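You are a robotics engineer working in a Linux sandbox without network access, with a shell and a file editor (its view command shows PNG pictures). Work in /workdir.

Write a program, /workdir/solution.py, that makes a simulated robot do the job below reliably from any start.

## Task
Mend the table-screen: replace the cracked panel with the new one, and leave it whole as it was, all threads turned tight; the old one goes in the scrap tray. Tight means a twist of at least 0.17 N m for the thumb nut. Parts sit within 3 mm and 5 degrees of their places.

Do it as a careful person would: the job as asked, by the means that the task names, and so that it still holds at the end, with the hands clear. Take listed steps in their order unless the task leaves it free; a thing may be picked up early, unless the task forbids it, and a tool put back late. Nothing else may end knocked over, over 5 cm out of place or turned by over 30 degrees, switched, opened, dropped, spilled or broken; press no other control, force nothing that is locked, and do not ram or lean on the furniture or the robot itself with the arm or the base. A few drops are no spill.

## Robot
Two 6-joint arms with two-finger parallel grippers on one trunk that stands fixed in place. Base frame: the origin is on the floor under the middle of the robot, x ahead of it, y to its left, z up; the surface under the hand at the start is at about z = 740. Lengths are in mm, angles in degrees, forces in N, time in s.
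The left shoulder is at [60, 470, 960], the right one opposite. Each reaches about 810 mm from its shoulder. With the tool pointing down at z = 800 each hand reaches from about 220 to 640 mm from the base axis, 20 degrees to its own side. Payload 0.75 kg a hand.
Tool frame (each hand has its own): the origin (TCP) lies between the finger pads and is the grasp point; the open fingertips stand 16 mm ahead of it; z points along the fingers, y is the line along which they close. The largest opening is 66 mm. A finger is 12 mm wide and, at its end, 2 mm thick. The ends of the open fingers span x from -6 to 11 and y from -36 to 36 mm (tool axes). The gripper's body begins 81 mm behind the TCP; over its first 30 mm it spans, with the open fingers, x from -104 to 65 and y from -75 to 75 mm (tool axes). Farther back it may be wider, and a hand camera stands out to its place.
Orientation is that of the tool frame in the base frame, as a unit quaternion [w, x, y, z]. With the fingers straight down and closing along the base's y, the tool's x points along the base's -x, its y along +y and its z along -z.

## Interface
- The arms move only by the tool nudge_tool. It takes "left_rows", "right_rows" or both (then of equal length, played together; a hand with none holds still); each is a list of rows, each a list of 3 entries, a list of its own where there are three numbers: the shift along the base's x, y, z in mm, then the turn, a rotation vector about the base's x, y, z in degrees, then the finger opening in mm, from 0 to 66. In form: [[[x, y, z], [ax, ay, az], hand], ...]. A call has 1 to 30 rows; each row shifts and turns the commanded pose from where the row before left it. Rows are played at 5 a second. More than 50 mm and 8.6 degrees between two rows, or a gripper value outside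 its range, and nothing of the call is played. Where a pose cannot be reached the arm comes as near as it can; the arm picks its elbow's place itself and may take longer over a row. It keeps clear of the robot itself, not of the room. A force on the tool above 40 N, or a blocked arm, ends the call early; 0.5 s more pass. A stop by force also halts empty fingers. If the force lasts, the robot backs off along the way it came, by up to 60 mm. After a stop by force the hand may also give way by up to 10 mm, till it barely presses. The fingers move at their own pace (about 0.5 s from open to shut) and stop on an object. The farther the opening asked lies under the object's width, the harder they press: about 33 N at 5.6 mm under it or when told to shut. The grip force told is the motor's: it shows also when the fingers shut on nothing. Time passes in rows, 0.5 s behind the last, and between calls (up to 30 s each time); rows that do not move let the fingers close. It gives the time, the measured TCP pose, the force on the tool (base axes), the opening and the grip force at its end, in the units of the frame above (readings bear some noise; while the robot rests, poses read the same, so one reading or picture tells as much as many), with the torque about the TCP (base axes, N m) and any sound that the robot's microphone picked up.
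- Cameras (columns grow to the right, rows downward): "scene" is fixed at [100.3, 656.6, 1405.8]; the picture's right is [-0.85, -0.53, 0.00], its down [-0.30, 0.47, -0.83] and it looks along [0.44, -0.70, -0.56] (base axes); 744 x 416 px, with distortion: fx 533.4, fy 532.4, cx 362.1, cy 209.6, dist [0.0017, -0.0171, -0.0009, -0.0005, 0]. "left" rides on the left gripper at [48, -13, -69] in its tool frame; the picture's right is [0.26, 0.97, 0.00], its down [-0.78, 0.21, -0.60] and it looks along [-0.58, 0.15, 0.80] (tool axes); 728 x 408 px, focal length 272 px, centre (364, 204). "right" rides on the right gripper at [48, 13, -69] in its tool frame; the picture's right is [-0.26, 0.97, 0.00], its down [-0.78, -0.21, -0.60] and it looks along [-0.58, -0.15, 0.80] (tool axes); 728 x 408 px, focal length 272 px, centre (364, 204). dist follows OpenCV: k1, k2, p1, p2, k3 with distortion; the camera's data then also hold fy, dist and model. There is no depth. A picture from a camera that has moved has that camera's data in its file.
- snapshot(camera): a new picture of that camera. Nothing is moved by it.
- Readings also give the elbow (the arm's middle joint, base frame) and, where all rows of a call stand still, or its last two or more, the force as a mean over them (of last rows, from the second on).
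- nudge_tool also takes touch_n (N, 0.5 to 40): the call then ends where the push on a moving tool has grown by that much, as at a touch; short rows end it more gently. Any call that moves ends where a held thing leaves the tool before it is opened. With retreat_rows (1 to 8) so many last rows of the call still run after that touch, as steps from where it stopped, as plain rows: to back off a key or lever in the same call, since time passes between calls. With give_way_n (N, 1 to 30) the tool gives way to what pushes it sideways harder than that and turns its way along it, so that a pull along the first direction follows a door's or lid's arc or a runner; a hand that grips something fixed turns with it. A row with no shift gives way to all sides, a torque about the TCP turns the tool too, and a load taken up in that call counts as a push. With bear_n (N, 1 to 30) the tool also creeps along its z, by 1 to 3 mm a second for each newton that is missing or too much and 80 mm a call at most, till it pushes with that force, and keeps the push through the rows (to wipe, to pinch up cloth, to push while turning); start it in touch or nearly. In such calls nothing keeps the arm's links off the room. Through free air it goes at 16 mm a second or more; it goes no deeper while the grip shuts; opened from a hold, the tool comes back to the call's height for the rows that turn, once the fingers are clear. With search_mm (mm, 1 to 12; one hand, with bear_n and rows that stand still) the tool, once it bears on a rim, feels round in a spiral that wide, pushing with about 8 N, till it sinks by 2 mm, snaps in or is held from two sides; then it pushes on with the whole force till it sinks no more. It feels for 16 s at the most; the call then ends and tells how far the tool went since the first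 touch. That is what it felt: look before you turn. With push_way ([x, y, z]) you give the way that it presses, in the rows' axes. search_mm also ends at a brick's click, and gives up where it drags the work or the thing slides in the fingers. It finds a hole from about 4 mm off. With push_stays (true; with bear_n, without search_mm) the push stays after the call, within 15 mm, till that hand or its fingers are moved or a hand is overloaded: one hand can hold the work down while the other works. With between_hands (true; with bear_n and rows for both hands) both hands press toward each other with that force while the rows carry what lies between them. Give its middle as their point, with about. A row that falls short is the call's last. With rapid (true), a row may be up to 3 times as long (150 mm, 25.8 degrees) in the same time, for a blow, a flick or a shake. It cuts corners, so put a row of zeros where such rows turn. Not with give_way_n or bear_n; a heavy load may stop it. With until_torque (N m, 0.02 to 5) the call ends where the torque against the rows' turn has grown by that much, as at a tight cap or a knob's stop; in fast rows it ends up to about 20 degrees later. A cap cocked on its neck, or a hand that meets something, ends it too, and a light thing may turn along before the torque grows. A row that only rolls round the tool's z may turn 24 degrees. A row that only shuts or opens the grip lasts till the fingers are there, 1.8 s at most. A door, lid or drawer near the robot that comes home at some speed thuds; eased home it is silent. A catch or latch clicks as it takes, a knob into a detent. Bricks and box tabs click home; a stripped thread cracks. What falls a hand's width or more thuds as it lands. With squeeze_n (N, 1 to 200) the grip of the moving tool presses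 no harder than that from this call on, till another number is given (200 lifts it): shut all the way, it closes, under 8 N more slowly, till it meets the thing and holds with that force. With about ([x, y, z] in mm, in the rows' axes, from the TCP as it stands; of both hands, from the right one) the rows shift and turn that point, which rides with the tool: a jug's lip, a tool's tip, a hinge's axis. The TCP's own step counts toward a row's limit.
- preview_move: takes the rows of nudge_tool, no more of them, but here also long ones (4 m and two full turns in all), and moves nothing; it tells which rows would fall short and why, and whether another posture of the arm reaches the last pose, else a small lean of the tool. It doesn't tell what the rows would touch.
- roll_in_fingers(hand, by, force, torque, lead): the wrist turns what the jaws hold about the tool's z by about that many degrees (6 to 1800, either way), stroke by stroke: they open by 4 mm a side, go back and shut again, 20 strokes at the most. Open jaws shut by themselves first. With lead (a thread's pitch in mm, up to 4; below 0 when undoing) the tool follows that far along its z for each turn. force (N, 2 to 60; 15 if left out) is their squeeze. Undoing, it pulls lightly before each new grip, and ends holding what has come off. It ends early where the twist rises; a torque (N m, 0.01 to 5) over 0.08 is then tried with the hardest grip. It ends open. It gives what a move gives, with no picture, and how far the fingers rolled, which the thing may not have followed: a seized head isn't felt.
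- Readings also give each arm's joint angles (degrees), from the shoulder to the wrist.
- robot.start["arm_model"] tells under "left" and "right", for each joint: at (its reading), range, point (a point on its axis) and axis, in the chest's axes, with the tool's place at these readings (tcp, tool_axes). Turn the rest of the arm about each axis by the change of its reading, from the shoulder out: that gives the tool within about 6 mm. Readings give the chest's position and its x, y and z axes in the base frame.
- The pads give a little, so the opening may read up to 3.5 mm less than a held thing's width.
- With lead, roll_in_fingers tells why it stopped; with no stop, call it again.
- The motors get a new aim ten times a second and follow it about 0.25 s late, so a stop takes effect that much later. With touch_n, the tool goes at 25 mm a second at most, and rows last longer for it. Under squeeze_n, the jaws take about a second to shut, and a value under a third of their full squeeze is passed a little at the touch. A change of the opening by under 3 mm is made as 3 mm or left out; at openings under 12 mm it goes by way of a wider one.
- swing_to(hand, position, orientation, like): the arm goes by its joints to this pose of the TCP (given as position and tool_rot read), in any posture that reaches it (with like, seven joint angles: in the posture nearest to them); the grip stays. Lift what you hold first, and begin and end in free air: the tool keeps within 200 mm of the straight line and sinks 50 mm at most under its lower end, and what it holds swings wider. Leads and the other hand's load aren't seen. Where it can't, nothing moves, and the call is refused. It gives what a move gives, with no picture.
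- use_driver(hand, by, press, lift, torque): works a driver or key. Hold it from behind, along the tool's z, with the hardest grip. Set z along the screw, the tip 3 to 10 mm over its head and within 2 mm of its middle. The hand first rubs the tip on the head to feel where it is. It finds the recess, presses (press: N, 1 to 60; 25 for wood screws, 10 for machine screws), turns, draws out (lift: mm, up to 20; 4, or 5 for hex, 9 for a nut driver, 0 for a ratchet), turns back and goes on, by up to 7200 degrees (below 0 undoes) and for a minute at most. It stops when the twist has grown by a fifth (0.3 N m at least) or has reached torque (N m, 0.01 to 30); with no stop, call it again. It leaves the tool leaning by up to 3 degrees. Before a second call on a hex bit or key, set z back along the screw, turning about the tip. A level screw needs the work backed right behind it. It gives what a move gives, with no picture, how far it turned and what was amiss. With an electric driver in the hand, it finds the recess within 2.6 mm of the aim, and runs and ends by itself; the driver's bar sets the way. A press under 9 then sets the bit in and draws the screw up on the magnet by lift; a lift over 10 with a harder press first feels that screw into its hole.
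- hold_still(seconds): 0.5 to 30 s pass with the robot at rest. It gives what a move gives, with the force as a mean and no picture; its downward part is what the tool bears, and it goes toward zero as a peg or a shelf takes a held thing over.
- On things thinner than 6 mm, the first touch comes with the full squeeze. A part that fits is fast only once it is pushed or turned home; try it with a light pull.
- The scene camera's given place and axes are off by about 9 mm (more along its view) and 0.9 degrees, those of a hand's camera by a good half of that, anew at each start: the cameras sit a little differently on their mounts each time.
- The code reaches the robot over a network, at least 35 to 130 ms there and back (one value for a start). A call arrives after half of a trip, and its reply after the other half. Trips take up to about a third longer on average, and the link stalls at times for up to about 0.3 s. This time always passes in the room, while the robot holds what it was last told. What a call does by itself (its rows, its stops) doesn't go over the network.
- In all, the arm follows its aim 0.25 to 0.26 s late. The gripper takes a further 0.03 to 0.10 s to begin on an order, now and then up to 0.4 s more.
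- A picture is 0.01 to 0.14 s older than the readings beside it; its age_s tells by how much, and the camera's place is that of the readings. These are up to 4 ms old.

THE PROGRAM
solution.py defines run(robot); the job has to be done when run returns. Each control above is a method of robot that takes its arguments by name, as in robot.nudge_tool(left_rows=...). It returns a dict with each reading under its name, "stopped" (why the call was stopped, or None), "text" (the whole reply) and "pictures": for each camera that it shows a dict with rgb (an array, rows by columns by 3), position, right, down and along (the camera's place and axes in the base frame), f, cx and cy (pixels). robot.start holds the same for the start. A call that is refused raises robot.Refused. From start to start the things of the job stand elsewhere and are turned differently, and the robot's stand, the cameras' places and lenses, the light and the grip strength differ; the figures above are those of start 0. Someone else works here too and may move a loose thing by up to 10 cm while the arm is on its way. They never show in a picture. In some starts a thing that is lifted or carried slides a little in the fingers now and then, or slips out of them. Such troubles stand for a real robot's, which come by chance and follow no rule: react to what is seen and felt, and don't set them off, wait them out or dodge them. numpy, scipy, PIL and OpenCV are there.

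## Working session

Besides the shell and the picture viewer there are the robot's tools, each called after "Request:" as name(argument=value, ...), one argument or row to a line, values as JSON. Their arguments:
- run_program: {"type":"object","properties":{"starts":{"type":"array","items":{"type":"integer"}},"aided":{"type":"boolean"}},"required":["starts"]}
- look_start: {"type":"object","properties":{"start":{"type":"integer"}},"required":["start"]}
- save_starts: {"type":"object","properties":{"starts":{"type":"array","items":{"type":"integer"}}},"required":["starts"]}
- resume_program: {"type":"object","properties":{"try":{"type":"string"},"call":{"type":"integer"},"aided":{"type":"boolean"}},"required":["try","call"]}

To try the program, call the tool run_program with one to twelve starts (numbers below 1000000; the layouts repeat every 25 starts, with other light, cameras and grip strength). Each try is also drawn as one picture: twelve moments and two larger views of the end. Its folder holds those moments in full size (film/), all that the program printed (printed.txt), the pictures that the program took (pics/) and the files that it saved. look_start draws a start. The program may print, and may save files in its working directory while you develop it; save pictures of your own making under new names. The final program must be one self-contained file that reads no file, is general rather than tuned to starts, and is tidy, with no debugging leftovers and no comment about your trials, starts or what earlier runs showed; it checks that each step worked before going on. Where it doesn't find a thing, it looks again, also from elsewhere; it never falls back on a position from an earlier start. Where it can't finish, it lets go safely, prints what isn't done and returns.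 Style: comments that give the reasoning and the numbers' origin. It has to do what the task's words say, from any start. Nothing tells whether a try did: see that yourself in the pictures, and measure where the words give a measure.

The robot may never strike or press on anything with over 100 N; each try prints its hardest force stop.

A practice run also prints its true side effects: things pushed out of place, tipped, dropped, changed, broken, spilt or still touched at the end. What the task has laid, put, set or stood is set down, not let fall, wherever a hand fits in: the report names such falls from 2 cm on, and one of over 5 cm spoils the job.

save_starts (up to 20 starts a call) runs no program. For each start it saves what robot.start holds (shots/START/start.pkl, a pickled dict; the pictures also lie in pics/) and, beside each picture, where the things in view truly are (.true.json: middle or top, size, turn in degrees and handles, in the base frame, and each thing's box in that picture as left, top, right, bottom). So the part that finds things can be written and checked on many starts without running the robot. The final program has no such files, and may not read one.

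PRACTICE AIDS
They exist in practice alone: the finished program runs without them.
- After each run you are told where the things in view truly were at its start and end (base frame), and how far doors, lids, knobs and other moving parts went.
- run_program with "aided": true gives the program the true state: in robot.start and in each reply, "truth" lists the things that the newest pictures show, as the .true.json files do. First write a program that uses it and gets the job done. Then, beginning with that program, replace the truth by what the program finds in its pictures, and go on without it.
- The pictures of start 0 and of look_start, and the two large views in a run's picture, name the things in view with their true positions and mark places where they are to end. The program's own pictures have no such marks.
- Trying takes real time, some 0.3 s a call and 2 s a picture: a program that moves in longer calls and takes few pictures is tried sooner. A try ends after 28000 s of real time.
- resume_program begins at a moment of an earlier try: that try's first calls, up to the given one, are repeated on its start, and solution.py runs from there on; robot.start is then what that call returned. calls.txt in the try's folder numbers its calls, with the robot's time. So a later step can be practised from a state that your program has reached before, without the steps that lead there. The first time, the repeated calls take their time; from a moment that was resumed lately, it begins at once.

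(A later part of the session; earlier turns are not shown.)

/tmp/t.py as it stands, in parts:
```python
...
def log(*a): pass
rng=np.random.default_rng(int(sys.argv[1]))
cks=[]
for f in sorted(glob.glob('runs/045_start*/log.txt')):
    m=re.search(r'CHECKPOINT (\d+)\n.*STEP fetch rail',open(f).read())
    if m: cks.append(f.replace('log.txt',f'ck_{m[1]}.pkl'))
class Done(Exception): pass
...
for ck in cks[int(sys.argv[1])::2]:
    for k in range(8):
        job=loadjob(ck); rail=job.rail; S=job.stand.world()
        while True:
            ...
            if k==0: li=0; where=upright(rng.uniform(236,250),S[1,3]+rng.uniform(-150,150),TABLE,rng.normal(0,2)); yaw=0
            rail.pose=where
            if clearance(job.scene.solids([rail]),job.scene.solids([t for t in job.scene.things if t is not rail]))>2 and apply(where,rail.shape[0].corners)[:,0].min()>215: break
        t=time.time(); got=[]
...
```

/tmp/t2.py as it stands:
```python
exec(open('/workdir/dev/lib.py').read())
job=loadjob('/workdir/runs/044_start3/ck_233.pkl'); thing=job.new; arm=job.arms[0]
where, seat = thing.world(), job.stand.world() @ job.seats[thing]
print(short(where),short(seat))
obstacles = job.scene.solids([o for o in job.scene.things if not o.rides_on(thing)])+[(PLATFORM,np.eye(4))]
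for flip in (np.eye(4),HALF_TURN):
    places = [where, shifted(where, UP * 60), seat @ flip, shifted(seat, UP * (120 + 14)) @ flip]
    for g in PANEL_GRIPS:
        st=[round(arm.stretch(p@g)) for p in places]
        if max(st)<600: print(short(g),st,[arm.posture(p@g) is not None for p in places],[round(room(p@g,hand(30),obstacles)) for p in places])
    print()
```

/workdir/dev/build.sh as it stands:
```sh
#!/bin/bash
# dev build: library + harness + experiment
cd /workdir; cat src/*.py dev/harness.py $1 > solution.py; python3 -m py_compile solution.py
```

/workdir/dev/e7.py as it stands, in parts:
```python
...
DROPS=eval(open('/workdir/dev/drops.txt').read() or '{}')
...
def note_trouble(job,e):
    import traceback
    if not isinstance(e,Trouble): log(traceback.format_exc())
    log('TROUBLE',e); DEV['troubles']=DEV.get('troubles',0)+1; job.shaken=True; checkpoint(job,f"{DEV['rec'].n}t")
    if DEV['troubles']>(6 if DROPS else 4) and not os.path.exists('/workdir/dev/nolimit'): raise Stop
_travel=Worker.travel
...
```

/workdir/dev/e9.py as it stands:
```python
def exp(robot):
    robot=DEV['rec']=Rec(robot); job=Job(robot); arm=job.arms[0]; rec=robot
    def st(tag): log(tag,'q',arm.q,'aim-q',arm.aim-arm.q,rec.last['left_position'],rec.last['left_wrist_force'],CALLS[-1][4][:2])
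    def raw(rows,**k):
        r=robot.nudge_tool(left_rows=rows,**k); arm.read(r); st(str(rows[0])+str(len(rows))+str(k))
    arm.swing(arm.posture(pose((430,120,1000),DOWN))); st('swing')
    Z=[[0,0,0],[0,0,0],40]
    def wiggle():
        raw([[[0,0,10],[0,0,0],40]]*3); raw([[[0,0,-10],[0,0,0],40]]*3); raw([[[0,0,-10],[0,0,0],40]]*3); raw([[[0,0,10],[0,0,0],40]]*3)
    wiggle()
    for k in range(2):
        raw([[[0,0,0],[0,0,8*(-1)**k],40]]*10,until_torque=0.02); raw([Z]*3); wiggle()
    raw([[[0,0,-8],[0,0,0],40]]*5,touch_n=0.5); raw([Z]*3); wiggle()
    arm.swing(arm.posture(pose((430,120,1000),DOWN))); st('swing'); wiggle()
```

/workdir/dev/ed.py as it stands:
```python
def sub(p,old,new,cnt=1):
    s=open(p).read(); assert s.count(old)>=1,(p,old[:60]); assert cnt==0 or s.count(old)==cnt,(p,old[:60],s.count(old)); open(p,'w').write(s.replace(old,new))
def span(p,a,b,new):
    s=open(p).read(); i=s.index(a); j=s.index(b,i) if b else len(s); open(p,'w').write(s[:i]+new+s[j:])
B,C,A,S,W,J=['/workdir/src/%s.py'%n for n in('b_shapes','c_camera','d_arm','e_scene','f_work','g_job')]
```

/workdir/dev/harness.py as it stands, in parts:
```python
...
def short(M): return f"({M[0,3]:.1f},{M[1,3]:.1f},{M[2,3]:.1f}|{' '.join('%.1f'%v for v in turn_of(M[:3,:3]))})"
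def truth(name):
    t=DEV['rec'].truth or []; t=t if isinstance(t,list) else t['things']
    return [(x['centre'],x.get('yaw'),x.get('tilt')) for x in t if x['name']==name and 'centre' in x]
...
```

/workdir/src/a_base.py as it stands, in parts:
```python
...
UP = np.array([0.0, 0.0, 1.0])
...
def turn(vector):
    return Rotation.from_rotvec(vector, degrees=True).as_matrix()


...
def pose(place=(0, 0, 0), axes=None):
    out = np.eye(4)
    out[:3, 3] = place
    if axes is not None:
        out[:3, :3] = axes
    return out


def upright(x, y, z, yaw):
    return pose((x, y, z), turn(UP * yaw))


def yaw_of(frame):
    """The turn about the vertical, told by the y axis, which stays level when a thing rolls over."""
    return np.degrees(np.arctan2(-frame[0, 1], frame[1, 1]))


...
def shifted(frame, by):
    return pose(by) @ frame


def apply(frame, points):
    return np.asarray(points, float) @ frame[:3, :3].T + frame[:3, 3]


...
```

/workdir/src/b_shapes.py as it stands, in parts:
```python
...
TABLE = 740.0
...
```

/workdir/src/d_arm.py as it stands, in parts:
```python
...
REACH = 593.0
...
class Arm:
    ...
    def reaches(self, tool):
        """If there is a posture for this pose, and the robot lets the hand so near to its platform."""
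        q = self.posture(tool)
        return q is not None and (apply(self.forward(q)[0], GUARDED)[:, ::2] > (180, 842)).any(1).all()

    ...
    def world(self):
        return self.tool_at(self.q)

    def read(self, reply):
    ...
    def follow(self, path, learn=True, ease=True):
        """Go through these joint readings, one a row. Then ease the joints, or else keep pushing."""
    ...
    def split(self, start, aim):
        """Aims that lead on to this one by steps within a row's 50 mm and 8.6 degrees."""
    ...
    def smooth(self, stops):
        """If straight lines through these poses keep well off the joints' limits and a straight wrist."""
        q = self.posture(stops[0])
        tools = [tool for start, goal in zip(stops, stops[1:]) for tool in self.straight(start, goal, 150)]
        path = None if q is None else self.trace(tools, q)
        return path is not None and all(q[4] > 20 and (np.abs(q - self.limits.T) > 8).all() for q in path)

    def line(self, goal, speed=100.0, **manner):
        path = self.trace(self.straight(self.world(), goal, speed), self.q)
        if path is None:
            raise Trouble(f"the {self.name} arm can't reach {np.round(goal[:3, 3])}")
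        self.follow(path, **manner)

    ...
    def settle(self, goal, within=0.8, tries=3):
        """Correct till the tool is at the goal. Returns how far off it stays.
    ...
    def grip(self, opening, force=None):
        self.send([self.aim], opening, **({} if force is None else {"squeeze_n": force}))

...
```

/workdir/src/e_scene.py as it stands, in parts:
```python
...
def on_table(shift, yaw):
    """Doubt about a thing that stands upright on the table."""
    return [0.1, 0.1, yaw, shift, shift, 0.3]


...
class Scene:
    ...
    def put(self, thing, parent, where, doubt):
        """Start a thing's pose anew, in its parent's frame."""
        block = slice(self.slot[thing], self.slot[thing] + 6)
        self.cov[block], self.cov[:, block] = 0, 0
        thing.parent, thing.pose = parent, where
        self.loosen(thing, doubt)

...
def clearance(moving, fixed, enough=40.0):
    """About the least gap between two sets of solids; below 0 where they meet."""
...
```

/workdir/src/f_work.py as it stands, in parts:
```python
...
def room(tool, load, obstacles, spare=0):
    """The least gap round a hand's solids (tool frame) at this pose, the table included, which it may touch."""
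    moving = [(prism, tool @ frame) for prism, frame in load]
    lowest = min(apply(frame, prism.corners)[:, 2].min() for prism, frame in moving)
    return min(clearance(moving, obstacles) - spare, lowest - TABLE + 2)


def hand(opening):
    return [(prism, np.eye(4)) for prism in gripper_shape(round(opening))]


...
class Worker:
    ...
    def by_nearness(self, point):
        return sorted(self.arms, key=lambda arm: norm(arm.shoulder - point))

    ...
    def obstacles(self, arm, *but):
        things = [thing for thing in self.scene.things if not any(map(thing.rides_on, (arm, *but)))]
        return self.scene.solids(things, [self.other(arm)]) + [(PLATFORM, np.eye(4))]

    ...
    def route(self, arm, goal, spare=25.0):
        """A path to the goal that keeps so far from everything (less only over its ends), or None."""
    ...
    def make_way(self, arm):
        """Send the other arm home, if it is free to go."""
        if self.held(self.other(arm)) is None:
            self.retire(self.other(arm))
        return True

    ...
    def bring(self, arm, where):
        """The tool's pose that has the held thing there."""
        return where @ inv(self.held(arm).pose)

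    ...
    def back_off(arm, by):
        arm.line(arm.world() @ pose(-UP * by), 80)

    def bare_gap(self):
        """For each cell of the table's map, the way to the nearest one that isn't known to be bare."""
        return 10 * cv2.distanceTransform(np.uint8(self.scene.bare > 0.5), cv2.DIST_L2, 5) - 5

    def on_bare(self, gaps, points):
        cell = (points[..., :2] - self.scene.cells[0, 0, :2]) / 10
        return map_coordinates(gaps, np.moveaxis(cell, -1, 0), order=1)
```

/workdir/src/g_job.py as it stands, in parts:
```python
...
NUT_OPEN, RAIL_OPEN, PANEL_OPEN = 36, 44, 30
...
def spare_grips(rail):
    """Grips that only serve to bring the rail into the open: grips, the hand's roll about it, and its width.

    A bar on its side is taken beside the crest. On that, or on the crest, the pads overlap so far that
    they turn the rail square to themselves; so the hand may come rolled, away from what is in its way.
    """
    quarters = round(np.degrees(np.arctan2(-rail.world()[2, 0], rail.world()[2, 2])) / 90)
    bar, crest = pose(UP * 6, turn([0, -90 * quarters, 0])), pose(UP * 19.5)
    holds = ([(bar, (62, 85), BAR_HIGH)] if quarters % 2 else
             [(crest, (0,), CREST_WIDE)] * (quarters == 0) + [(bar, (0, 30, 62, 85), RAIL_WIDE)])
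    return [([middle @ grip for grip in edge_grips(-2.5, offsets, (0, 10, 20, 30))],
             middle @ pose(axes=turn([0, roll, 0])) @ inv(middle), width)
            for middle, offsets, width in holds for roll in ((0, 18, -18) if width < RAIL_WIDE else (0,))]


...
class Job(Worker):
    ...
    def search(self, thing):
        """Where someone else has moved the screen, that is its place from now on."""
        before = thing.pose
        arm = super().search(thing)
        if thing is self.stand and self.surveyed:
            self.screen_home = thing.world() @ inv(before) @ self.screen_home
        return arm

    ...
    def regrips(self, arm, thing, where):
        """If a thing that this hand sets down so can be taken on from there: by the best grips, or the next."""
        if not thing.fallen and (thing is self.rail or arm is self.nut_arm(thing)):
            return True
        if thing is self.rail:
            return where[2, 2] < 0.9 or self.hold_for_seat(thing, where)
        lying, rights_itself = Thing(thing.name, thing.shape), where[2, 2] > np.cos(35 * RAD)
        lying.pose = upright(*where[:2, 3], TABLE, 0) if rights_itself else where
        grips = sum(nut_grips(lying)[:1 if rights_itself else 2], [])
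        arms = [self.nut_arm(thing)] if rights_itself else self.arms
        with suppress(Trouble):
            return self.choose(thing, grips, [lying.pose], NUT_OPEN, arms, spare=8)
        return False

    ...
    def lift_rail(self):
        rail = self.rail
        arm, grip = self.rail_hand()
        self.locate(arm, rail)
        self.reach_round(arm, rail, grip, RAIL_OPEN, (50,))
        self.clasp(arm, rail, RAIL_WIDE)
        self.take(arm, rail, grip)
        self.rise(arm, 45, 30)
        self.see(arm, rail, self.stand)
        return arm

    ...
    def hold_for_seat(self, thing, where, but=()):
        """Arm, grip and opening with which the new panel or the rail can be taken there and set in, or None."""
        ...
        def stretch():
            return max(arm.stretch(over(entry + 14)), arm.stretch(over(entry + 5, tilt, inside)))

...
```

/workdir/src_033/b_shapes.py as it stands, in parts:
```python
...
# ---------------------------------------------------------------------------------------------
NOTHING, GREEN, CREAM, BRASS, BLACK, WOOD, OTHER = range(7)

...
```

```bash
cd /workdir; python3 - <<'E'
exec(open('/workdir/dev/ed.py').read())
sub(J,'(0, 18, -18) if width','(0, 9, -9, 18, -18) if width')
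s=open('/tmp/t.py').read()
s=s.replace("glob.glob('runs/045_start*/log.txt')","glob.glob('runs/04[2345]_start*/log.txt')")
s=s.replace("    if m: cks.append(","    if m and int(f.split('start')[1].split('/')[0])%25 not in [int(c.split('start')[1].split('/')[0])%25 for c in cks]: cks.append(")
s=s.replace("rail=job.rail; S=job.stand.world()","rail=job.rail; S=job.stand.world(); P=rail.world()")
s=s.replace("            rail.pose=where\n","            li=0; a=rng.uniform(0,360); where=shifted(P,turn(UP*a)[:,0]*rng.uniform(50,100))@upright(0,0,0,rng.normal(0,6)); yaw=yaw_of(where)\n            rail.pose=where\n")
s=s.replace("[:,0].min()>215","[:,0].min()>224").replace("range(8)","range(7)")
open('/tmp/t2.py','w').write(s)
E
(OMP_NUM_THREADS=1 timeout 550 python3 /tmp/t2.py 0 > /tmp/o0 2>&1 &  OMP_NUM_THREADS=1 timeout 550 python3 /tmp/t2.py 1 > /tmp/o1 2>&1; wait); cat /tmp/o0 /tmp/o1 | grep -v 'direct [lr]'
```

```text
042_start20/c stand [438.   1.] lie 0 [254.  36.] 175 rescue right (280.0,40.0,739.9|0.0 0.0 0.0) 1.9s
044_start16/c stand [443. -13.] lie 0 [ 325. -238.] -176 rescue left (280.0,-230.0,739.9|0.0 0.0 180.0) 3.3s
044_start16/c stand [443. -13.] lie 0 [ 247. -183.] 178 rescue left (280.0,-170.0,739.9|0.0 0.0 180.0) 2.4s
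044_start16/c stand [443. -13.] lie 0 [ 307. -234.] -179 rescue right (290.0,-230.0,739.9|0.0 0.0 180.0) 2.4s
044_start16/c stand [443. -13.] lie 0 [ 313. -224.] -179 rescue right (290.0,-220.0,739.9|0.0 0.0 0.0) 2.4s
044_start16/c stand [443. -13.] lie 0 [ 328. -229.] -177 rescue left (280.0,-230.0,739.9|0.0 0.0 180.0) 3.6s
044_start2/ck stand [385.  99.] lie 0 [379. 378.] -94 rescue left (370.0,410.0,739.9|0.0 0.0 45.0) 5.0s
044_start4/ck stand [368. 107.] lie 0 [441.  87.] -179 rescue left (490.0,90.0,739.9|0.0 0.0 180.0) 3.7s
044_start4/ck stand [368. 107.] lie 0 [520. 163.] -175 rescue left (500.0,160.0,739.9|0.0 0.0 180.0) 3.0s
044_start4/ck stand [368. 107.] lie 0 [443.  65.] 173 rescue left (470.0,80.0,739.9|0.0 0.0 180.0) 5.6s
044_start4/ck stand [368. 107.] lie 0 [517. 174.] -180 rescue left (500.0,170.0,739.9|0.0 0.0 0.0) 3.1s
044_start4/ck stand [368. 107.] lie 0 [522. 205.] -177 rescue left (500.0,180.0,739.9|0.0 0.0 180.0) 3.0s
045_start109/ stand [432.  25.] lie 0 [245. 114.] 0 rescue left (270.0,80.0,739.9|0.0 0.0 0.0) 2.9s
045_start109/ stand [432.  25.] lie 0 [246. 132.] 1 rescue left (270.0,80.0,739.9|0.0 0.0 0.0) 3.0s
045_start109/ stand [432.  25.] lie 0 [291. 127.] -5 rescue left (270.0,80.0,739.9|0.0 0.0 0.0) 3.1s
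045_start109/ stand [432.  25.] lie 0 [240. -41.] 2 rescue left (270.0,40.0,739.9|0.0 0.0 0.0) 3.0s
045_start115/ stand [444. -12.] lie 0 [370.  37.] 7 rescue left (290.0,30.0,739.9|0.0 0.0 0.0) 3.7s
045_start115/ stand [444. -12.] lie 0 [248. 105.] 5 rescue left (280.0,100.0,739.9|0.0 0.0 0.0) 3.1s
045_start115/ stand [444. -12.] lie 0 [246.  77.] 0 rescue left (280.0,80.0,739.9|0.0 0.0 0.0) 3.4s
Counter({'direct': 44, 'rescue': 19})
042_start21/c stand [380.  99.] lie 0 [246. 501.] 2 rescue left (310.0,490.0,739.9|0.0 0.0 0.0) 3.8s
042_start21/c stand [380.  99.] lie 0 [249. 443.] 1 rescue left (310.0,460.0,739.9|0.0 0.0 0.0) 3.7s
042_start21/c stand [380.  99.] lie 0 [248. 471.] 0 rescue left (310.0,470.0,739.9|0.0 0.0 0.0) 3.6s
044_start23/c stand [437. -34.] lie 0 [247. -68.] -5 rescue left (280.0,-70.0,739.9|0.0 0.0 0.0) 1.8s
044_start23/c stand [437. -34.] lie 0 [250. -77.] 6 rescue left (280.0,-30.0,739.9|0.0 0.0 180.0) 1.9s
044_start3/ck stand [436. -35.] lie 0 [366. -66.] 1 rescue left (270.0,0.0,739.9|0.0 0.0 0.0) 4.3s
044_start6/ck stand [430. -32.] lie 0 [348.   4.] -6 rescue left (270.0,0.0,739.9|0.0 0.0 0.0) 3.8s
044_start6/ck stand [430. -32.] lie 0 [356. -39.] -3 rescue left (270.0,-10.0,739.9|0.0 0.0 0.0) 3.7s
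044_start6/ck stand [430. -32.] lie 0 [251.  97.] 1 rescue left (270.0,100.0,739.9|0.0 0.0 0.0) 2.7s
045_start110/ stand [450.  -4.] lie 0 [371.  66.] -12 rescue left (280.0,100.0,739.9|0.0 0.0 0.0) 4.1s
045_start112/ stand [424. -40.] lie 0 [343. -60.] 178 rescue left (270.0,-30.0,739.9|0.0 0.0 180.0) 3.3s
045_start112/ stand [424. -40.] lie 0 [251.  32.] -176 rescue left (270.0,-10.0,739.9|0.0 0.0 0.0) 2.9s
045_start112/ stand [424. -40.] lie 0 [348. -82.] 177 rescue right (270.0,-30.0,739.9|0.0 0.0 180.0) 3.8s
045_start112/ stand [424. -40.] lie 0 [353. -29.] -177 rescue left (270.0,-30.0,739.9|0.0 0.0 180.0) 3.5s
045_start112/ stand [424. -40.] lie 0 [249.  19.] -179 rescue left (270.0,-10.0,739.9|0.0 0.0 0.0) 2.5s
045_start122/ stand [430.  27.] lie 0 [256. -85.] 4 rescue left (270.0,0.0,739.9|0.0 0.0 0.0) 3.0s
Counter({'direct': 47, 'rescue': 16})
```

```bash
cd /workdir; python3 - <<'E'
exec(open('/workdir/dev/ed.py').read())
sub(J,'''            return where[2, 2] < 0.9 or self.hold_for_seat(thing, where)
''','''            return where[2, 2] < 0.9 or all(self.hold_for_seat(thing, shifted(where, (x, 0, 0))) for x in (-5, 5))
''')
sub(J,'''        rail = self.rail
        rail.fallen = True
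        for but, (grips, roll, width), arm in product(((), [self.stand]), spare_grips(rail), self.arms):''','''        rail, arms = self.rail, self.by_nearness(self.rail.world()[:3, 3])
        rail.fallen = True
        for but, (grips, roll, width), arm in product(((), [self.stand]), spare_grips(rail), arms):''')
s=open('/workdir/dev/e7.py').read()
s=s.replace("if DEV['troubles']>(6 if DROPS else 4)","if DEV['troubles']>9")
s+='''
# ---- rail rescue tests ----
_next=Job.next_step
def test_drop(self,arm):
    rng=np.random.default_rng(int(abs(self.stand.world()[0,3])*1000)+self.tests); kind=KINDS[self.tests]; self.tests+=1; rail=self.rail
    S=self.stand.world(); gaps=self.bare_gap(); others=self.obstacles(arm); self.make_way(arm)
    for k in range(400):
        yaw=rng.normal(0,4 if kind!='side' else 20)+180*rng.integers(2); y=S[1,3]+rng.uniform(-170,230)
        if kind=='edge': x,z,roll=rng.uniform(236,246),7,17
        elif kind=='near': x,z,roll=S[0,3]-rng.uniform(60,80),7,-17; y=S[1,3]+rng.uniform(-120,120)
        else: x,z,roll=rng.uniform(290,360),rng.uniform(55,110),rng.choice([-1,1])*rng.uniform(55,72); yaw=yaw if k<200 else rng.uniform(0,360)
        where=pose((x,y,TABLE+z),turn([0,roll,0])@turn(UP*yaw)) if kind!='side' else upright(x,y,TABLE+z,yaw)@pose(axes=turn([0,roll,0]))
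        flat=upright(x,y,TABLE,yaw)
        if clearance([(p,flat) for p in rail.shape],others)<(20 if kind=='side' else 6): continue
        if kind=='side' and self.on_bare(gaps,apply(flat,[(0,-100,0),(0,0,0),(0,100,0)])).min()<30: continue
        tool=self.bring(arm,where)
        if not arm.reaches(tool) or arm.stretch(tool)>REACH-5 or room(tool,hand(44),others)<2 or not arm.smooth([shifted(tool,UP*40),tool]): continue
        path=self.route(arm,shifted(tool,UP*40))
        if path: break
    else:
        log('TEST none for',kind); return
    arm.follow(path); arm.line(tool,40); arm.settle(tool,1.5); log('TEST DROP',kind,short(rail.world()))
    arm.grip(66 if kind=='side' else 36); self.back_off(arm,45)
    self.scene.put(rail,None,shifted(flat,(*rng.normal(0,15,2),0)),on_table(30,30)); rail.fallen=kind=='side'; arm.grip(RAIL_OPEN); self.search(rail)
    log('TEST lies',truth('rail'),'est',short(rail.world()))
Job.test_drop=test_drop
KINDS=['side','edge','side','near','side']
def next_test(self):
    rail=self.rail
    if not hasattr(self,'tests'):
        if rail.parent not in self.arms or self.shaken: return _next(self)
        self.tests=0
    if self.shaken: return self.recover,
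    if rail.parent in self.arms:
        if rail.fallen: return self.park,rail.parent
        log('TEST held',truth('rail'),short(rail.world()))
        if self.tests>=len(KINDS): raise Stop
        return self.test_drop,rail.parent
    return self.fetch,rail
Job.next_step=next_test
'''
open('/workdir/dev/e9.py','w').write(s)
E
dev/build.sh dev/e9.py; cat dev/drops.txt dev/stop.txt
```

```text
(no output)
```

Request:
run_program(
  starts=[125,128,131,134,135,137,140,142,145,147,126,130],
  aided=true,
)

```text
start 125: the program ran to its end; ended at 495 s after 204 calls; force stops 0; side effects: screen rail is still touched; picture: runs/053_start125/film.png
truly, at the start (base frame, mm): new panel middle [382.0, 222.0, 807.0], turned -23.0 degrees; crest rail middle [440.0, 45.0, 894.0], turned -90.0 degrees; thumb nut middle [440.0, 133.0, 899.0], turned -90.0 degrees; thumb nut middle [440.0, -43.0, 899.0], turned -90.0 degrees; cracked panel middle [440.0, 45.0, 819.0], turned -90.0 degrees; scrap tray top [397.0, -201.0, 744.0], turned -91.0 degrees; scrap tray middle [397.0, -201.0, 755.0], turned -91.0 degrees; slotted holder middle [382.0, 222.0, 755.0], turned -23.0 degrees; table screen stand middle [440.0, 45.0, 822.0], turned -90.0 degrees; table screen leaflet middle [614.0, 115.0, 873.0], turned -90.0 degrees; red t-shirt middle [383.0, 550.0, 770.0], its own corners (two of the hem, then the upper outer ends) [[306.0, 571.0, 742.0], [372.0, 521.0, 745.0], [371.0, 464.0, 741.0], [328.0, 639.0, 741.0]], the middle of its top edge [481.0, 525.0, 749.0], 18% lying open
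truly, at the end (base frame, mm): new panel middle [382.0, 222.0, 807.0], turned -23.0 degrees; crest rail middle [432.0, 32.0, 933.0], turned -91.0 degrees; thumb nut middle [322.0, 109.0, 747.0], turned 132.0 degrees; thumb nut middle [321.0, -61.0, 747.0], turned 44.0 degrees; cracked panel middle [432.0, 32.0, 819.0], turned -91.0 degrees; scrap tray top [397.0, -201.0, 744.0], turned -91.0 degrees; table screen stand middle [432.0, 31.0, 822.0], turned -91.0 degrees; table screen leaflet middle [614.0, 115.0, 873.0], turned -90.0 degrees; slotted holder middle [382.0, 222.0, 755.0], turned -23.0 degrees; scrap tray middle [397.0, -201.0, 755.0], turned -91.0 degrees
stopped

start 128: the program ran to its end; ended at 521 s after 219 calls; force stops 0; side effects: screen rail is still touched; picture: runs/053_start128/film.png
truly, at the start (base frame, mm): new panel middle [341.0, 151.0, 807.0], turned 12.0 degrees; crest rail middle [440.0, -55.0, 894.0], turned -90.0 degrees; thumb nut middle [440.0, 33.0, 899.0], turned -90.0 degrees; thumb nut middle [440.0, -143.0, 899.0], turned -90.0 degrees; cracked panel middle [440.0, -55.0, 819.0], turned -90.0 degrees; scrap tray top [369.0, -302.0, 744.0], turned -91.0 degrees; slotted holder middle [341.0, 151.0, 755.0], turned 12.0 degrees; table screen stand middle [440.0, -55.0, 822.0], turned -90.0 degrees; scrap tray middle [369.0, -302.0, 755.0], turned -91.0 degrees; table screen leaflet middle [614.0, 15.0, 873.0], turned -90.0 degrees
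truly, at the end (base frame, mm): new panel middle [341.0, 151.0, 807.0], turned 12.0 degrees; crest rail middle [429.0, -41.0, 935.0], turned -91.0 degrees; thumb nut middle [318.0, 25.0, 747.0], turned 129.0 degrees; thumb nut middle [327.0, -123.0, 747.0], turned 47.0 degrees; cracked panel middle [430.0, -41.0, 819.0], turned -90.0 degrees; scrap tray top [369.0, -302.0, 744.0], turned -91.0 degrees; table screen stand middle [429.0, -41.0, 822.0], turned -90.0 degrees; table screen leaflet middle [614.0, 15.0, 873.0], turned -90.0 degrees; slotted holder middle [341.0, 151.0, 755.0], turned 12.0 degrees; scrap tray middle [369.0, -302.0, 755.0], turned -91.0 degrees; red t-shirt middle [383.0, 450.0, 770.0], its own corners (two of the hem, then the upper outer ends) [[306.0, 471.0, 742.0], [372.0, 421.0, 745.0], [371.0, 364.0, 741.0], [328.0, 539.0, 741.0]], the middle of its top edge [481.0, 425.0, 749.0], 18% lying open
stopped

start 131: the program ran to its end; ended at 486 s after 208 calls; force stops 0; side effects: screen rail is still touched; picture: runs/053_start131/film.png
truly, at the start (base frame, mm): new panel middle [428.0, 142.0, 807.0], turned -9.0 degrees; crest rail middle [440.0, -55.0, 894.0], turned -90.0 degrees; thumb nut middle [440.0, 33.0, 899.0], turned -90.0 degrees; thumb nut middle [440.0, -143.0, 899.0], turned -90.0 degrees; cracked panel middle [440.0, -55.0, 819.0], turned -90.0 degrees; scrap tray top [366.0, -268.0, 744.0], turned -91.0 degrees; slotted holder middle [428.0, 142.0, 755.0], turned -9.0 degrees; table screen stand middle [440.0, -55.0, 822.0], turned -90.0 degrees; scrap tray middle [366.0, -268.0, 755.0], turned -91.0 degrees; table screen leaflet middle [637.0, 35.0, 873.0], turned -94.0 degrees
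truly, at the end (base frame, mm): new panel middle [428.0, 142.0, 807.0], turned -9.0 degrees; crest rail middle [429.0, -30.0, 936.0], turned -90.0 degrees; thumb nut middle [318.0, 38.0, 747.0], turned 112.0 degrees; thumb nut middle [320.0, -119.0, 747.0], turned 63.0 degrees; cracked panel middle [428.0, -30.0, 819.0], turned -90.0 degrees; scrap tray top [366.0, -268.0, 744.0], turned -91.0 degrees; table screen stand middle [428.0, -30.0, 822.0], turned -90.0 degrees; table screen leaflet middle [637.0, 35.0, 873.0], turned -94.0 degrees; slotted holder middle [428.0, 142.0, 755.0], turned -9.0 degrees; scrap tray middle [366.0, -268.0, 755.0], turned -91.0 degrees; red t-shirt middle [383.0, 450.0, 770.0], its own corners (two of the hem, then the upper outer ends) [[306.0, 471.0, 742.0], [372.0, 421.0, 745.0], [371.0, 364.0, 741.0], [328.0, 539.0, 741.0]], the middle of its top edge [481.0, 425.0, 749.0], 18% lying open
stopped

start 134: the program ran to its end; ended at 896 s after 352 calls; force stops 0; side effects: screen rail is still touched; picture: runs/053_start134/film.png
truly, at the start (base frame, mm): new panel middle [384.0, 214.0, 807.0], turned -10.0 degrees; crest rail middle [440.0, 45.0, 894.0], turned -90.0 degrees; thumb nut middle [440.0, 133.0, 899.0], turned -90.0 degrees; thumb nut middle [440.0, -43.0, 899.0], turned -90.0 degrees; cracked panel middle [440.0, 45.0, 819.0], turned -90.0 degrees; scrap tray top [373.0, -176.0, 744.0], turned -87.0 degrees; scrap tray middle [373.0, -176.0, 755.0], turned -87.0 degrees; table screen stand middle [440.0, 45.0, 822.0], turned -90.0 degrees; slotted holder middle [384.0, 214.0, 755.0], turned -10.0 degrees
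truly, at the end (base frame, mm): new panel middle [384.0, 214.0, 807.0], turned -10.0 degrees; crest rail middle [272.0, 57.0, 797.0], turned -90.0 degrees; thumb nut middle [322.0, 108.0, 747.0], turned 132.0 degrees; thumb nut middle [322.0, -33.0, 747.0], turned 40.0 degrees; cracked panel middle [430.0, 30.0, 819.0], turned -89.0 degrees; scrap tray top [373.0, -176.0, 744.0], turned -87.0 degrees; table screen stand middle [430.0, 29.0, 822.0], turned -89.0 degrees; slotted holder middle [384.0, 214.0, 755.0], turned -10.0 degrees; scrap tray middle [373.0, -176.0, 755.0], turned -87.0 degrees; table screen leaflet middle [628.0, 183.0, 873.0], turned -98.0 degrees
Trouble: the rail is nowhere to be seen
Trouble: the rail is nowhere to be seen
stopped

start 135: the program ran to its end; ended at 466 s after 187 calls; force stops 0; side effects: screen rail is still touched; picture: runs/053_start135/film.png
truly, at the start (base frame, mm): new panel middle [409.0, 220.0, 807.0], turned -13.0 degrees; crest rail middle [440.0, -5.0, 894.0], turned -90.0 degrees; thumb nut middle [440.0, 83.0, 899.0], turned -90.0 degrees; thumb nut middle [440.0, -93.0, 899.0], turned -90.0 degrees; cracked panel middle [440.0, -5.0, 819.0], turned -90.0 degrees; scrap tray top [386.0, -234.0, 744.0], turned -96.0 degrees; slotted holder middle [409.0, 220.0, 755.0], turned -13.0 degrees; table screen stand middle [440.0, -5.0, 822.0], turned -90.0 degrees; scrap tray middle [386.0, -234.0, 755.0], turned -96.0 degrees; table screen leaflet middle [610.0, 94.0, 873.0], turned -87.0 degrees
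truly, at the end (base frame, mm): new panel middle [409.0, 220.0, 807.0], turned -13.0 degrees; crest rail middle [441.0, -5.0, 935.0], turned -89.0 degrees; thumb nut middle [328.0, 80.0, 747.0], turned 161.0 degrees; thumb nut middle [338.0, -79.0, 747.0], turned 43.0 degrees; cracked panel middle [442.0, -4.0, 819.0], turned -89.0 degrees; scrap tray top [386.0, -234.0, 744.0], turned -96.0 degrees; table screen stand middle [442.0, -4.0, 822.0], turned -89.0 degrees; table screen leaflet middle [610.0, 94.0, 873.0], turned -87.0 degrees; scrap tray middle [386.0, -234.0, 755.0], turned -96.0 degrees; slotted holder middle [409.0, 220.0, 755.0], turned -13.0 degrees; red t-shirt middle [383.0, 500.0, 770.0], its own corners (two of the hem, then the upper outer ends) [[306.0, 521.0, 742.0], [372.0, 471.0, 745.0], [371.0, 414.0, 741.0], [328.0, 589.0, 741.0]], the middle of its top edge [482.0, 475.0, 749.0], 18% lying open
stopped

start 137: the program ran to its end; ended at 587 s after 244 calls; force stops 0; side effects: screen rail is still touched; picture: runs/053_start137/film.png
truly, at the start (base frame, mm): new panel middle [343.0, 140.0, 807.0], turned -7.0 degrees; crest rail middle [440.0, -55.0, 894.0], turned -90.0 degrees; thumb nut middle [440.0, 33.0, 899.0], turned -90.0 degrees; thumb nut middle [440.0, -143.0, 899.0], turned -90.0 degrees; cracked panel middle [440.0, -55.0, 819.0], turned -90.0 degrees; scrap tray top [398.0, -291.0, 744.0], turned -91.0 degrees; table screen stand middle [440.0, -55.0, 822.0], turned -90.0 degrees; slotted holder middle [343.0, 140.0, 755.0], turned -7.0 degrees; scrap tray middle [398.0, -291.0, 755.0], turned -91.0 degrees; table screen leaflet middle [617.0, 27.0, 873.0], turned -89.0 degrees
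truly, at the end (base frame, mm): new panel middle [343.0, 140.0, 807.0], turned -7.0 degrees; crest rail middle [280.0, -87.0, 799.0], turned 91.0 degrees; thumb nut middle [307.0, 29.0, 747.0], turned 153.0 degrees; thumb nut middle [319.0, -117.0, 747.0], turned 44.0 degrees; cracked panel middle [421.0, -35.0, 819.0], turned -88.0 degrees; scrap tray top [398.0, -291.0, 744.0], turned -91.0 degrees; table screen stand middle [420.0, -34.0, 822.0], turned -88.0 degrees; scrap tray middle [398.0, -291.0, 755.0], turned -91.0 degrees; slotted holder middle [343.0, 140.0, 755.0], turned -7.0 degrees; table screen leaflet middle [617.0, 27.0, 873.0], turned -89.0 degrees
stopped

start 140: the program ran to its end; ended at 430 s after 178 calls; force stops 0; side effects: screen rail is still touched; picture: runs/053_start140/film.png
truly, at the start (base frame, mm): new panel middle [364.0, 183.0, 807.0], turned 7.0 degrees; crest rail middle [440.0, -5.0, 894.0], turned -90.0 degrees; thumb nut middle [440.0, 83.0, 899.0], turned -90.0 degrees; thumb nut middle [440.0, -93.0, 899.0], turned -90.0 degrees; cracked panel middle [440.0, -5.0, 819.0], turned -90.0 degrees; scrap tray top [369.0, -227.0, 744.0], turned -92.0 degrees; slotted holder middle [364.0, 183.0, 755.0], turned 7.0 degrees; scrap tray middle [369.0, -227.0, 755.0], turned -92.0 degrees; table screen stand middle [440.0, -5.0, 822.0], turned -90.0 degrees; table screen leaflet middle [633.0, 71.0, 873.0], turned -95.0 degrees
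truly, at the end (base frame, mm): new panel middle [364.0, 183.0, 807.0], turned 7.0 degrees; crest rail middle [448.0, -2.0, 935.0], turned -86.0 degrees; thumb nut middle [334.0, 65.0, 747.0], turned 113.0 degrees; thumb nut middle [336.0, -85.0, 747.0], turned -65.0 degrees; cracked panel middle [447.0, -2.0, 819.0], turned -86.0 degrees; scrap tray top [369.0, -227.0, 744.0], turned -92.0 degrees; table screen stand middle [447.0, -3.0, 822.0], turned -86.0 degrees; table screen leaflet middle [633.0, 71.0, 873.0], turned -95.0 degrees; slotted holder middle [364.0, 183.0, 755.0], turned 7.0 degrees; scrap tray middle [369.0, -227.0, 755.0], turned -92.0 degrees; red t-shirt middle [383.0, 500.0, 770.0], its own corners (two of the hem, then the upper outer ends) [[306.0, 521.0, 742.0], [372.0, 471.0, 745.0], [371.0, 414.0, 741.0], [328.0, 589.0, 741.0]], the middle of its top edge [482.0, 475.0, 749.0], 18% lying open
stopped

start 142: the program ran to its end; ended at 477 s after 202 calls; force stops 0; side effects: screen stand was pushed out of place; screen rail is still touched; picture: runs/053_start142/film.png
truly, at the start (base frame, mm): new panel middle [414.0, 284.0, 807.0], turned 26.0 degrees; crest rail middle [490.0, 95.0, 894.0], turned -90.0 degrees; thumb nut middle [490.0, 183.0, 899.0], turned -90.0 degrees; thumb nut middle [490.0, 7.0, 899.0], turned -90.0 degrees; cracked panel middle [490.0, 95.0, 819.0], turned -90.0 degrees; scrap tray top [452.0, -145.0, 744.0], turned -92.0 degrees; scrap tray middle [452.0, -145.0, 755.0], turned -92.0 degrees; table screen stand middle [490.0, 95.0, 822.0], turned -90.0 degrees; slotted holder middle [414.0, 284.0, 755.0], turned 26.0 degrees
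truly, at the end (base frame, mm): new panel middle [414.0, 284.0, 807.0], turned 26.0 degrees; crest rail middle [413.0, 50.0, 933.0], turned -92.0 degrees; thumb nut middle [303.0, 130.0, 747.0], turned 133.0 degrees; thumb nut middle [303.0, -38.0, 747.0], turned 26.0 degrees; cracked panel middle [413.0, 51.0, 819.0], turned -92.0 degrees; table screen stand middle [413.0, 50.0, 822.0], turned -92.0 degrees; scrap tray middle [452.0, -147.0, 755.0], turned -92.0 degrees; slotted holder middle [414.0, 284.0, 755.0], turned 26.0 degrees; table screen leaflet middle [680.0, 224.0, 873.0], turned -85.0 degrees
stopped

start 145: the program ran to its end; ended at 409 s after 179 calls; force stops 0; side effects: screen rail is still touched; picture: runs/053_start145/film.png
truly, at the start (base frame, mm): new panel middle [429.0, 172.0, 807.0], turned 15.0 degrees; crest rail middle [440.0, -5.0, 894.0], turned -90.0 degrees; thumb nut middle [440.0, 83.0, 899.0], turned -90.0 degrees; thumb nut middle [440.0, -93.0, 899.0], turned -90.0 degrees; cracked panel middle [440.0, -5.0, 819.0], turned -90.0 degrees; scrap tray top [437.0, -230.0, 744.0], turned -88.0 degrees; scrap tray middle [437.0, -230.0, 755.0], turned -88.0 degrees; table screen stand middle [440.0, -5.0, 822.0], turned -90.0 degrees; slotted holder middle [429.0, 172.0, 755.0], turned 15.0 degrees; table screen leaflet middle [634.0, 106.0, 873.0], turned -93.0 degrees
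truly, at the end (base frame, mm): new panel middle [429.0, 172.0, 807.0], turned 15.0 degrees; crest rail middle [441.0, -8.0, 934.0], turned -90.0 degrees; thumb nut middle [332.0, 47.0, 747.0], turned 154.0 degrees; thumb nut middle [333.0, -92.0, 747.0], turned 42.0 degrees; cracked panel middle [442.0, -7.0, 819.0], turned -90.0 degrees; scrap tray top [437.0, -230.0, 744.0], turned -88.0 degrees; table screen stand middle [442.0, -8.0, 822.0], turned -90.0 degrees; table screen leaflet middle [634.0, 106.0, 873.0], turned -93.0 degrees; slotted holder middle [429.0, 172.0, 755.0], turned 15.0 degrees; scrap tray middle [437.0, -230.0, 755.0], turned -88.0 degrees; red t-shirt middle [383.0, 500.0, 770.0], its own corners (two of the hem, then the upper outer ends) [[306.0, 521.0, 742.0], [372.0, 471.0, 745.0], [371.0, 414.0, 741.0], [328.0, 589.0, 741.0]], the middle of its top edge [482.0, 475.0, 749.0], 18% lying open
stopped

start 147: the program ran to its end; ended at 465 s after 195 calls; force stops 0; side effects: screen rail is still touched; picture: runs/053_start147/film.png
truly, at the start (base frame, mm): new panel middle [372.0, 261.0, 807.0], turned -18.0 degrees; crest rail middle [440.0, 45.0, 894.0], turned -90.0 degrees; thumb nut middle [440.0, 133.0, 899.0], turned -90.0 degrees; thumb nut middle [440.0, -43.0, 899.0], turned -90.0 degrees; cracked panel middle [440.0, 45.0, 819.0], turned -90.0 degrees; scrap tray top [402.0, -182.0, 744.0], turned -92.0 degrees; scrap tray middle [402.0, -182.0, 755.0], turned -92.0 degrees; slotted holder middle [372.0, 261.0, 755.0], turned -18.0 degrees; table screen stand middle [440.0, 45.0, 822.0], turned -90.0 degrees; table screen leaflet middle [644.0, 154.0, 873.0], turned -96.0 degrees
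truly, at the end (base frame, mm): new panel middle [372.0, 261.0, 807.0], turned -18.0 degrees; crest rail middle [429.0, 30.0, 936.0], turned -91.0 degrees; thumb nut middle [321.0, 117.0, 747.0], turned 111.0 degrees; thumb nut middle [323.0, -30.0, 747.0], turned 40.0 degrees; cracked panel middle [429.0, 29.0, 819.0], turned -90.0 degrees; scrap tray top [402.0, -182.0, 744.0], turned -92.0 degrees; table screen stand middle [430.0, 29.0, 822.0], turned -91.0 degrees; table screen leaflet middle [644.0, 154.0, 873.0], turned -96.0 degrees; scrap tray middle [402.0, -182.0, 755.0], turned -92.0 degrees; slotted holder middle [372.0, 261.0, 755.0], turned -18.0 degrees
stopped

start 126: the program ran to its end; ended at 1391 s after 546 calls; force stops 0; side effects: screen rail on the floor; screen stand was pushed out of place; picture: runs/053_start126/film.png
truly, at the start (base frame, mm): new panel middle [455.0, 308.0, 807.0], turned 10.0 degrees; crest rail middle [490.0, 95.0, 894.0], turned -90.0 degrees; thumb nut middle [490.0, 183.0, 899.0], turned -90.0 degrees; thumb nut middle [490.0, 7.0, 899.0], turned -90.0 degrees; cracked panel middle [490.0, 95.0, 819.0], turned -90.0 degrees; scrap tray top [421.0, -149.0, 744.0], turned -90.0 degrees; scrap tray middle [421.0, -149.0, 755.0], turned -90.0 degrees; table screen stand middle [490.0, 95.0, 822.0], turned -90.0 degrees; slotted holder middle [455.0, 308.0, 755.0], turned 10.0 degrees; table screen leaflet middle [693.0, 169.0, 873.0], turned -98.0 degrees
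truly, at the end (base frame, mm): new panel middle [455.0, 308.0, 807.0], turned 10.0 degrees; crest rail middle [277.0, 71.0, 46.0], turned 30.0 degrees; thumb nut middle [310.0, 138.0, 747.0], turned 152.0 degrees; thumb nut middle [312.0, -3.0, 747.0], turned 42.0 degrees; cracked panel middle [417.0, 42.0, 819.0], turned -91.0 degrees; scrap tray top [420.0, -154.0, 744.0], turned -91.0 degrees; slotted holder middle [455.0, 308.0, 755.0], turned 10.0 degrees; scrap tray middle [420.0, -154.0, 755.0], turned -91.0 degrees
Trouble: the rail is nowhere to be seen
Trouble: the rail is nowhere to be seen
Trouble: the rail is nowhere to be seen
Trouble: the rail is nowhere to be seen
Trouble: the rail is nowhere to be seen
Trouble: the rail is nowhere to be seen
Trouble: the rail is nowhere to be seen
Trouble: the rail is nowhere to be seen
Trouble: the rail is nowhere to be seen
Trouble: the rail is nowhere to be seen
stopped

start 130: the program ran to its end; ended at 612 s after 250 calls; force stops 0; side effects: screen rail is still touched; picture: runs/053_start130/film.png
truly, at the start (base frame, mm): new panel middle [380.0, 229.0, 807.0], turned -7.0 degrees; crest rail middle [440.0, 45.0, 894.0], turned -90.0 degrees; thumb nut middle [440.0, 133.0, 899.0], turned -90.0 degrees; thumb nut middle [440.0, -43.0, 899.0], turned -90.0 degrees; cracked panel middle [440.0, 45.0, 819.0], turned -90.0 degrees; scrap tray top [401.0, -197.0, 744.0], turned -92.0 degrees; slotted holder middle [380.0, 229.0, 755.0], turned -7.0 degrees; table screen stand middle [440.0, 45.0, 822.0], turned -90.0 degrees; scrap tray middle [401.0, -197.0, 755.0], turned -92.0 degrees; table screen leaflet middle [606.0, 168.0, 873.0], turned -90.0 degrees
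truly, at the end (base frame, mm): new panel middle [380.0, 229.0, 807.0], turned -7.0 degrees; crest rail middle [278.0, 72.0, 798.0], turned -91.0 degrees; thumb nut middle [326.0, 114.0, 747.0], turned 134.0 degrees; thumb nut middle [329.0, -46.0, 747.0], turned 23.0 degrees; cracked panel middle [433.0, 39.0, 819.0], turned -88.0 degrees; scrap tray top [401.0, -197.0, 744.0], turned -92.0 degrees; table screen stand middle [433.0, 38.0, 822.0], turned -88.0 degrees; slotted holder middle [380.0, 229.0, 755.0], turned -7.0 degrees; scrap tray middle [401.0, -197.0, 755.0], turned -92.0 degrees; table screen leaflet middle [606.0, 168.0, 873.0], turned -90.0 degrees
Trouble: the rail isn't seen where it should be
stopped
```

```bash
cd /workdir; for d in runs/053_start*; do echo == $d; grep -h "TEST\|rescue\|TROUBLE\| lie \|park at\|touch at" $d/log.txt | awk '/TEST held/{f=1} f' | grep -v "TEST held" | cut -c1-230; done
```

```text
== runs/053_start125
[204 495s] TEST none for side
[204 495s] TEST none for edge
[204 495s] TEST none for side
[204 495s] TEST none for near
[204 495s] TEST none for side
== runs/053_start126
[201 484s] TEST none for side
[206 502s] TEST DROP edge (241.6,90.9,747.1|25.0 2.4 167.1)
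[232 575s] TROUBLE the rail is nowhere to be seen
[270 679s] TROUBLE the rail is nowhere to be seen
[304 764s] TROUBLE the rail is nowhere to be seen
[338 850s] TROUBLE the rail is nowhere to be seen
[372 935s] TROUBLE the rail is nowhere to be seen
[406 1020s] TROUBLE the rail is nowhere to be seen
[442 1118s] TROUBLE the rail is nowhere to be seen
[478 1216s] TROUBLE the rail is nowhere to be seen
[512 1301s] TROUBLE the rail is nowhere to be seen
[546 1391s] TROUBLE the rail is nowhere to be seen
== runs/053_start128
[219 520s] TEST none for side
[219 520s] TEST none for edge
[219 520s] TEST none for side
[219 520s] TEST none for near
[219 520s] TEST none for side
== runs/053_start130
[203 474s] TEST none for side
[207 488s] TEST DROP edge (243.6,25.1,746.6|-0.1 17.2 -0.7)
[216 510s] TEST lies [] est (245.2,22.2,739.9|-0.0 -0.0 -0.2)
[224 532s] rescue left 11.0 () (242.4,21.4,740.0|0.0 -0.0 -1.1) (244.5,24.9,772.3|121.4 -123.8 -9.7)
[228 544s] TROUBLE the rail isn't seen where it should be
[238 567s] lie 3 [0.46 0.51 0.59 0.6 ] [2 4 0 3] (273.0,44.7,755.8|1.2 112.0 -0.8) []
[240 578s] lie 0 [1.   1.06 1.36 1.45] [1 4 3 0] (281.3,46.7,740.0|0.0 -0.0 -1.7) []
[242 588s] lie 0 [1.56 1.59 2.13 2.4 ] [2 5 3 0] (281.5,65.2,740.0|0.0 -0.0 -1.6) []
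[250 612s] TEST none for side
[250 612s] TEST none for near
[250 612s] TEST none for side
== runs/053_start131
[208 486s] TEST none for side
[208 486s] TEST none for edge
[208 486s] TEST none for side
[208 486s] TEST none for near
[208 486s] TEST none for side
== runs/053_start134
[205 480s] TEST none for side
[208 498s] TEST DROP edge (238.0,67.3,747.2|26.1 0.6 174.3)
[232 564s] TROUBLE the rail is nowhere to be seen
[262 647s] TROUBLE the rail is nowhere to be seen
[279 690s] lie 0 [0.5  0.51 0.56 0.82] [2 4 3 0] (236.9,69.8,739.8|0.0 -0.0 -5.5) []
[281 700s] lie 0 [0.99 1.   1.04 1.38] [4 5 2 0] (234.7,68.4,739.7|-0.0 -0.0 -5.8) []
[283 709s] lie 0 [1.47 1.54 1.67 2.06] [4 5 2 0] (235.0,69.3,739.6|-0.0 -0.0 -5.6) []
[283 709s] rescue right 11.0 () (235.0,69.3,739.6|-0.0 -0.0 -5.6) (237.4,72.6,771.9|116.6 -128.7 -10.1)
[292 740s] park at (280.0,60.0,739.9|0.0 0.0 0.0)
[299 757s] touch at (280.9,62.2,738.3|0.5 -0.2 -0.0)
[312 791s] TEST none for side
[315 807s] TEST DROP near (356.2,64.6,746.9|26.0 -1.1 -173.6)
[320 816s] TEST lies [] est (356.4,65.1,740.0|0.0 0.0 5.3)
[322 820s] rescue left 11.0 () (356.6,65.4,740.0|0.0 0.0 5.4) (354.2,68.7,772.3|-128.0 116.5 -9.2)
[330 842s] park at (270.0,60.0,739.9|0.0 0.0 0.0)
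[338 862s] touch at (271.9,57.6,738.4|-0.8 -0.2 0.3)
[352 896s] TEST none for side
== runs/053_start135
[187 466s] TEST none for side
[187 466s] TEST none for edge
[187 466s] TEST none for side
[187 466s] TEST none for near
[187 466s] TEST none for side
== runs/053_start137
[199 466s] TEST none for side
[203 483s] TEST DROP edge (244.6,-113.8,746.1|26.4 1.1 175.9)
[210 501s] TEST lies [] est (244.5,-113.3,739.9|-0.0 -0.0 -1.5)
[216 517s] rescue right 11.0 () (243.7,-112.9,740.0|-0.0 -0.0 -1.5) (245.8,-109.5,772.3|121.1 -124.2 -9.8)
[224 538s] park at (280.0,-90.0,739.9|0.0 0.0 0.0)
[231 555s] touch at (280.7,-89.5,737.9|0.1 -0.2 0.0)
[244 587s] TEST none for side
[244 587s] TEST none for near
[244 587s] TEST none for side
== runs/053_start140
[178 430s] TEST none for side
[178 430s] TEST none for edge
[178 430s] TEST none for side
[178 430s] TEST none for near
[178 430s] TEST none for side
== runs/053_start142
[202 477s] TEST none for side
[202 477s] TEST none for edge
[202 477s] TEST none for side
[202 477s] TEST none for near
[202 477s] TEST none for side
== runs/053_start145
[179 409s] TEST none for side
[179 409s] TEST none for edge
[179 409s] TEST none for side
[179 409s] TEST none for near
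[179 409s] TEST none for side
== runs/053_start147
[195 465s] TEST none for side
[195 465s] TEST none for edge
[195 465s] TEST none for side
[195 465s] TEST none for near
[195 465s] TEST none for side
```

```bash
cd /workdir; sed -n '/TEST DROP edge/,/ lie 0/p' runs/053_start134/log.txt | cut -c1-170 | head -70; cat dev/pics.py; ls runs/053_start134/pics | sed -n '/21[0-9]/,/28[0-9]/p' | grep png | tr '\n' ' '
```

```text
[208 498s] TEST DROP edge (238.0,67.3,747.2|26.1 0.6 174.3)
[217 521s]   fit l FAIL 0.51 rail:0.51/68 s0.4 rail(242.0,78.0,740.0|0.0 0.0 0.0)
[232 564s] TROUBLE the rail is nowhere to be seen
[232 564s] CHECKPOINT 232t
[232 564s] CHECKPOINT 232
[232 564s] STEP recover
[239 577s]   fit l 0.96 screen:0.95/75 old:0.99/51 s1.1 screen(427.9,32.2,739.4|0.2 -0.3 1.1)
[239 577s] CHECKPOINT 239
[239 577s] STEP fetch rail
[241 583s]   fit l FAIL 0.00 rail:0.00/81 s0.0 rail(196.8,51.6,740.0|0.0 0.0 176.3)
[247 598s]   fit l FAIL 0.50 rail:0.50/68 s0.3 rail(242.0,64.0,739.9|0.0 0.0 0.0)
[247 598s]   fit l FAIL 0.55 rail:0.55/68 s0.5 rail(227.6,64.0,751.8|0.0 90.0 0.0)
[247 598s]   fit l FAIL 0.45 rail:0.45/67 s1.0 rail(256.4,64.0,751.8|0.0 -90.0 0.0)
[247 598s]   fit l FAIL 0.49 rail:0.49/72 s0.4 rail(229.8,64.0,755.6|0.0 112.0 0.0)
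[247 598s]   fit l FAIL 0.43 rail:0.43/66 s0.6 rail(254.2,64.0,755.6|-0.0 -112.0 -0.0)
[247 598s]   fit l FAIL 0.35 rail:0.35/72 s0.3 rail(242.0,64.0,768.8|0.0 180.0 0.0)
[262 647s] TROUBLE the rail is nowhere to be seen
[262 647s] CHECKPOINT 262t
[262 647s] CHECKPOINT 262
[262 647s] STEP recover
[269 660s]   fit l 0.94 screen:0.94/76 old:0.95/51 s0.7 screen(428.1,32.7,739.5|0.2 -0.3 1.0)
[269 660s] CHECKPOINT 269
[269 660s] STEP fetch rail
[271 666s]   fit l FAIL 0.00 rail:0.00/81 s0.0 rail(196.8,51.6,740.0|0.0 0.0 176.3)
[277 681s]   fit l FAIL 0.52 rail:0.52/67 s0.3 rail(242.0,64.0,739.9|0.0 0.0 0.0)
[277 681s]   fit l 0.61 rail:0.61/67 s0.5 rail(237.0,68.9,751.8|-0.3 90.0 0.3)
[279 690s]   lies [0.82 0.32 0.5  0.56 0.51 0.46]
[279 690s]   fit l 0.84 rail:0.84/62 s0.9 rail(236.9,69.8,739.8|0.0 -0.0 -5.5)
[279 690s] lie 0 [0.5  0.51 0.56 0.82] [2 4 3 0] (236.9,69.8,739.8|0.0 -0.0 -5.5) []
import cv2,numpy as np,sys
d=sys.argv[1]; import glob
ims=[]
for n in sys.argv[2:]:
    f=glob.glob(f'{d}/pics/{int(n):03d}_*.png')[0]; im=cv2.imread(f); cv2.putText(im,f.split('/')[-1],(4,400),0,.6,(0,255,255),1); ims.append(im)
if len(ims)%2: ims.append(ims[0]*0)
cv2.imwrite('/tmp/g.png',np.vstack([np.hstack(ims[i:i+2]) for i in range(0,len(ims),2)]))
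217_right.png 227_right.png 232_left.png 235_left.png 239_left.png 248_left.png 250_left.png 253_left.png 255_left.png 257_left.png 259_left.png 262_right.png 266_left.png 269_right.png 276_left.png 279_left.png 
```

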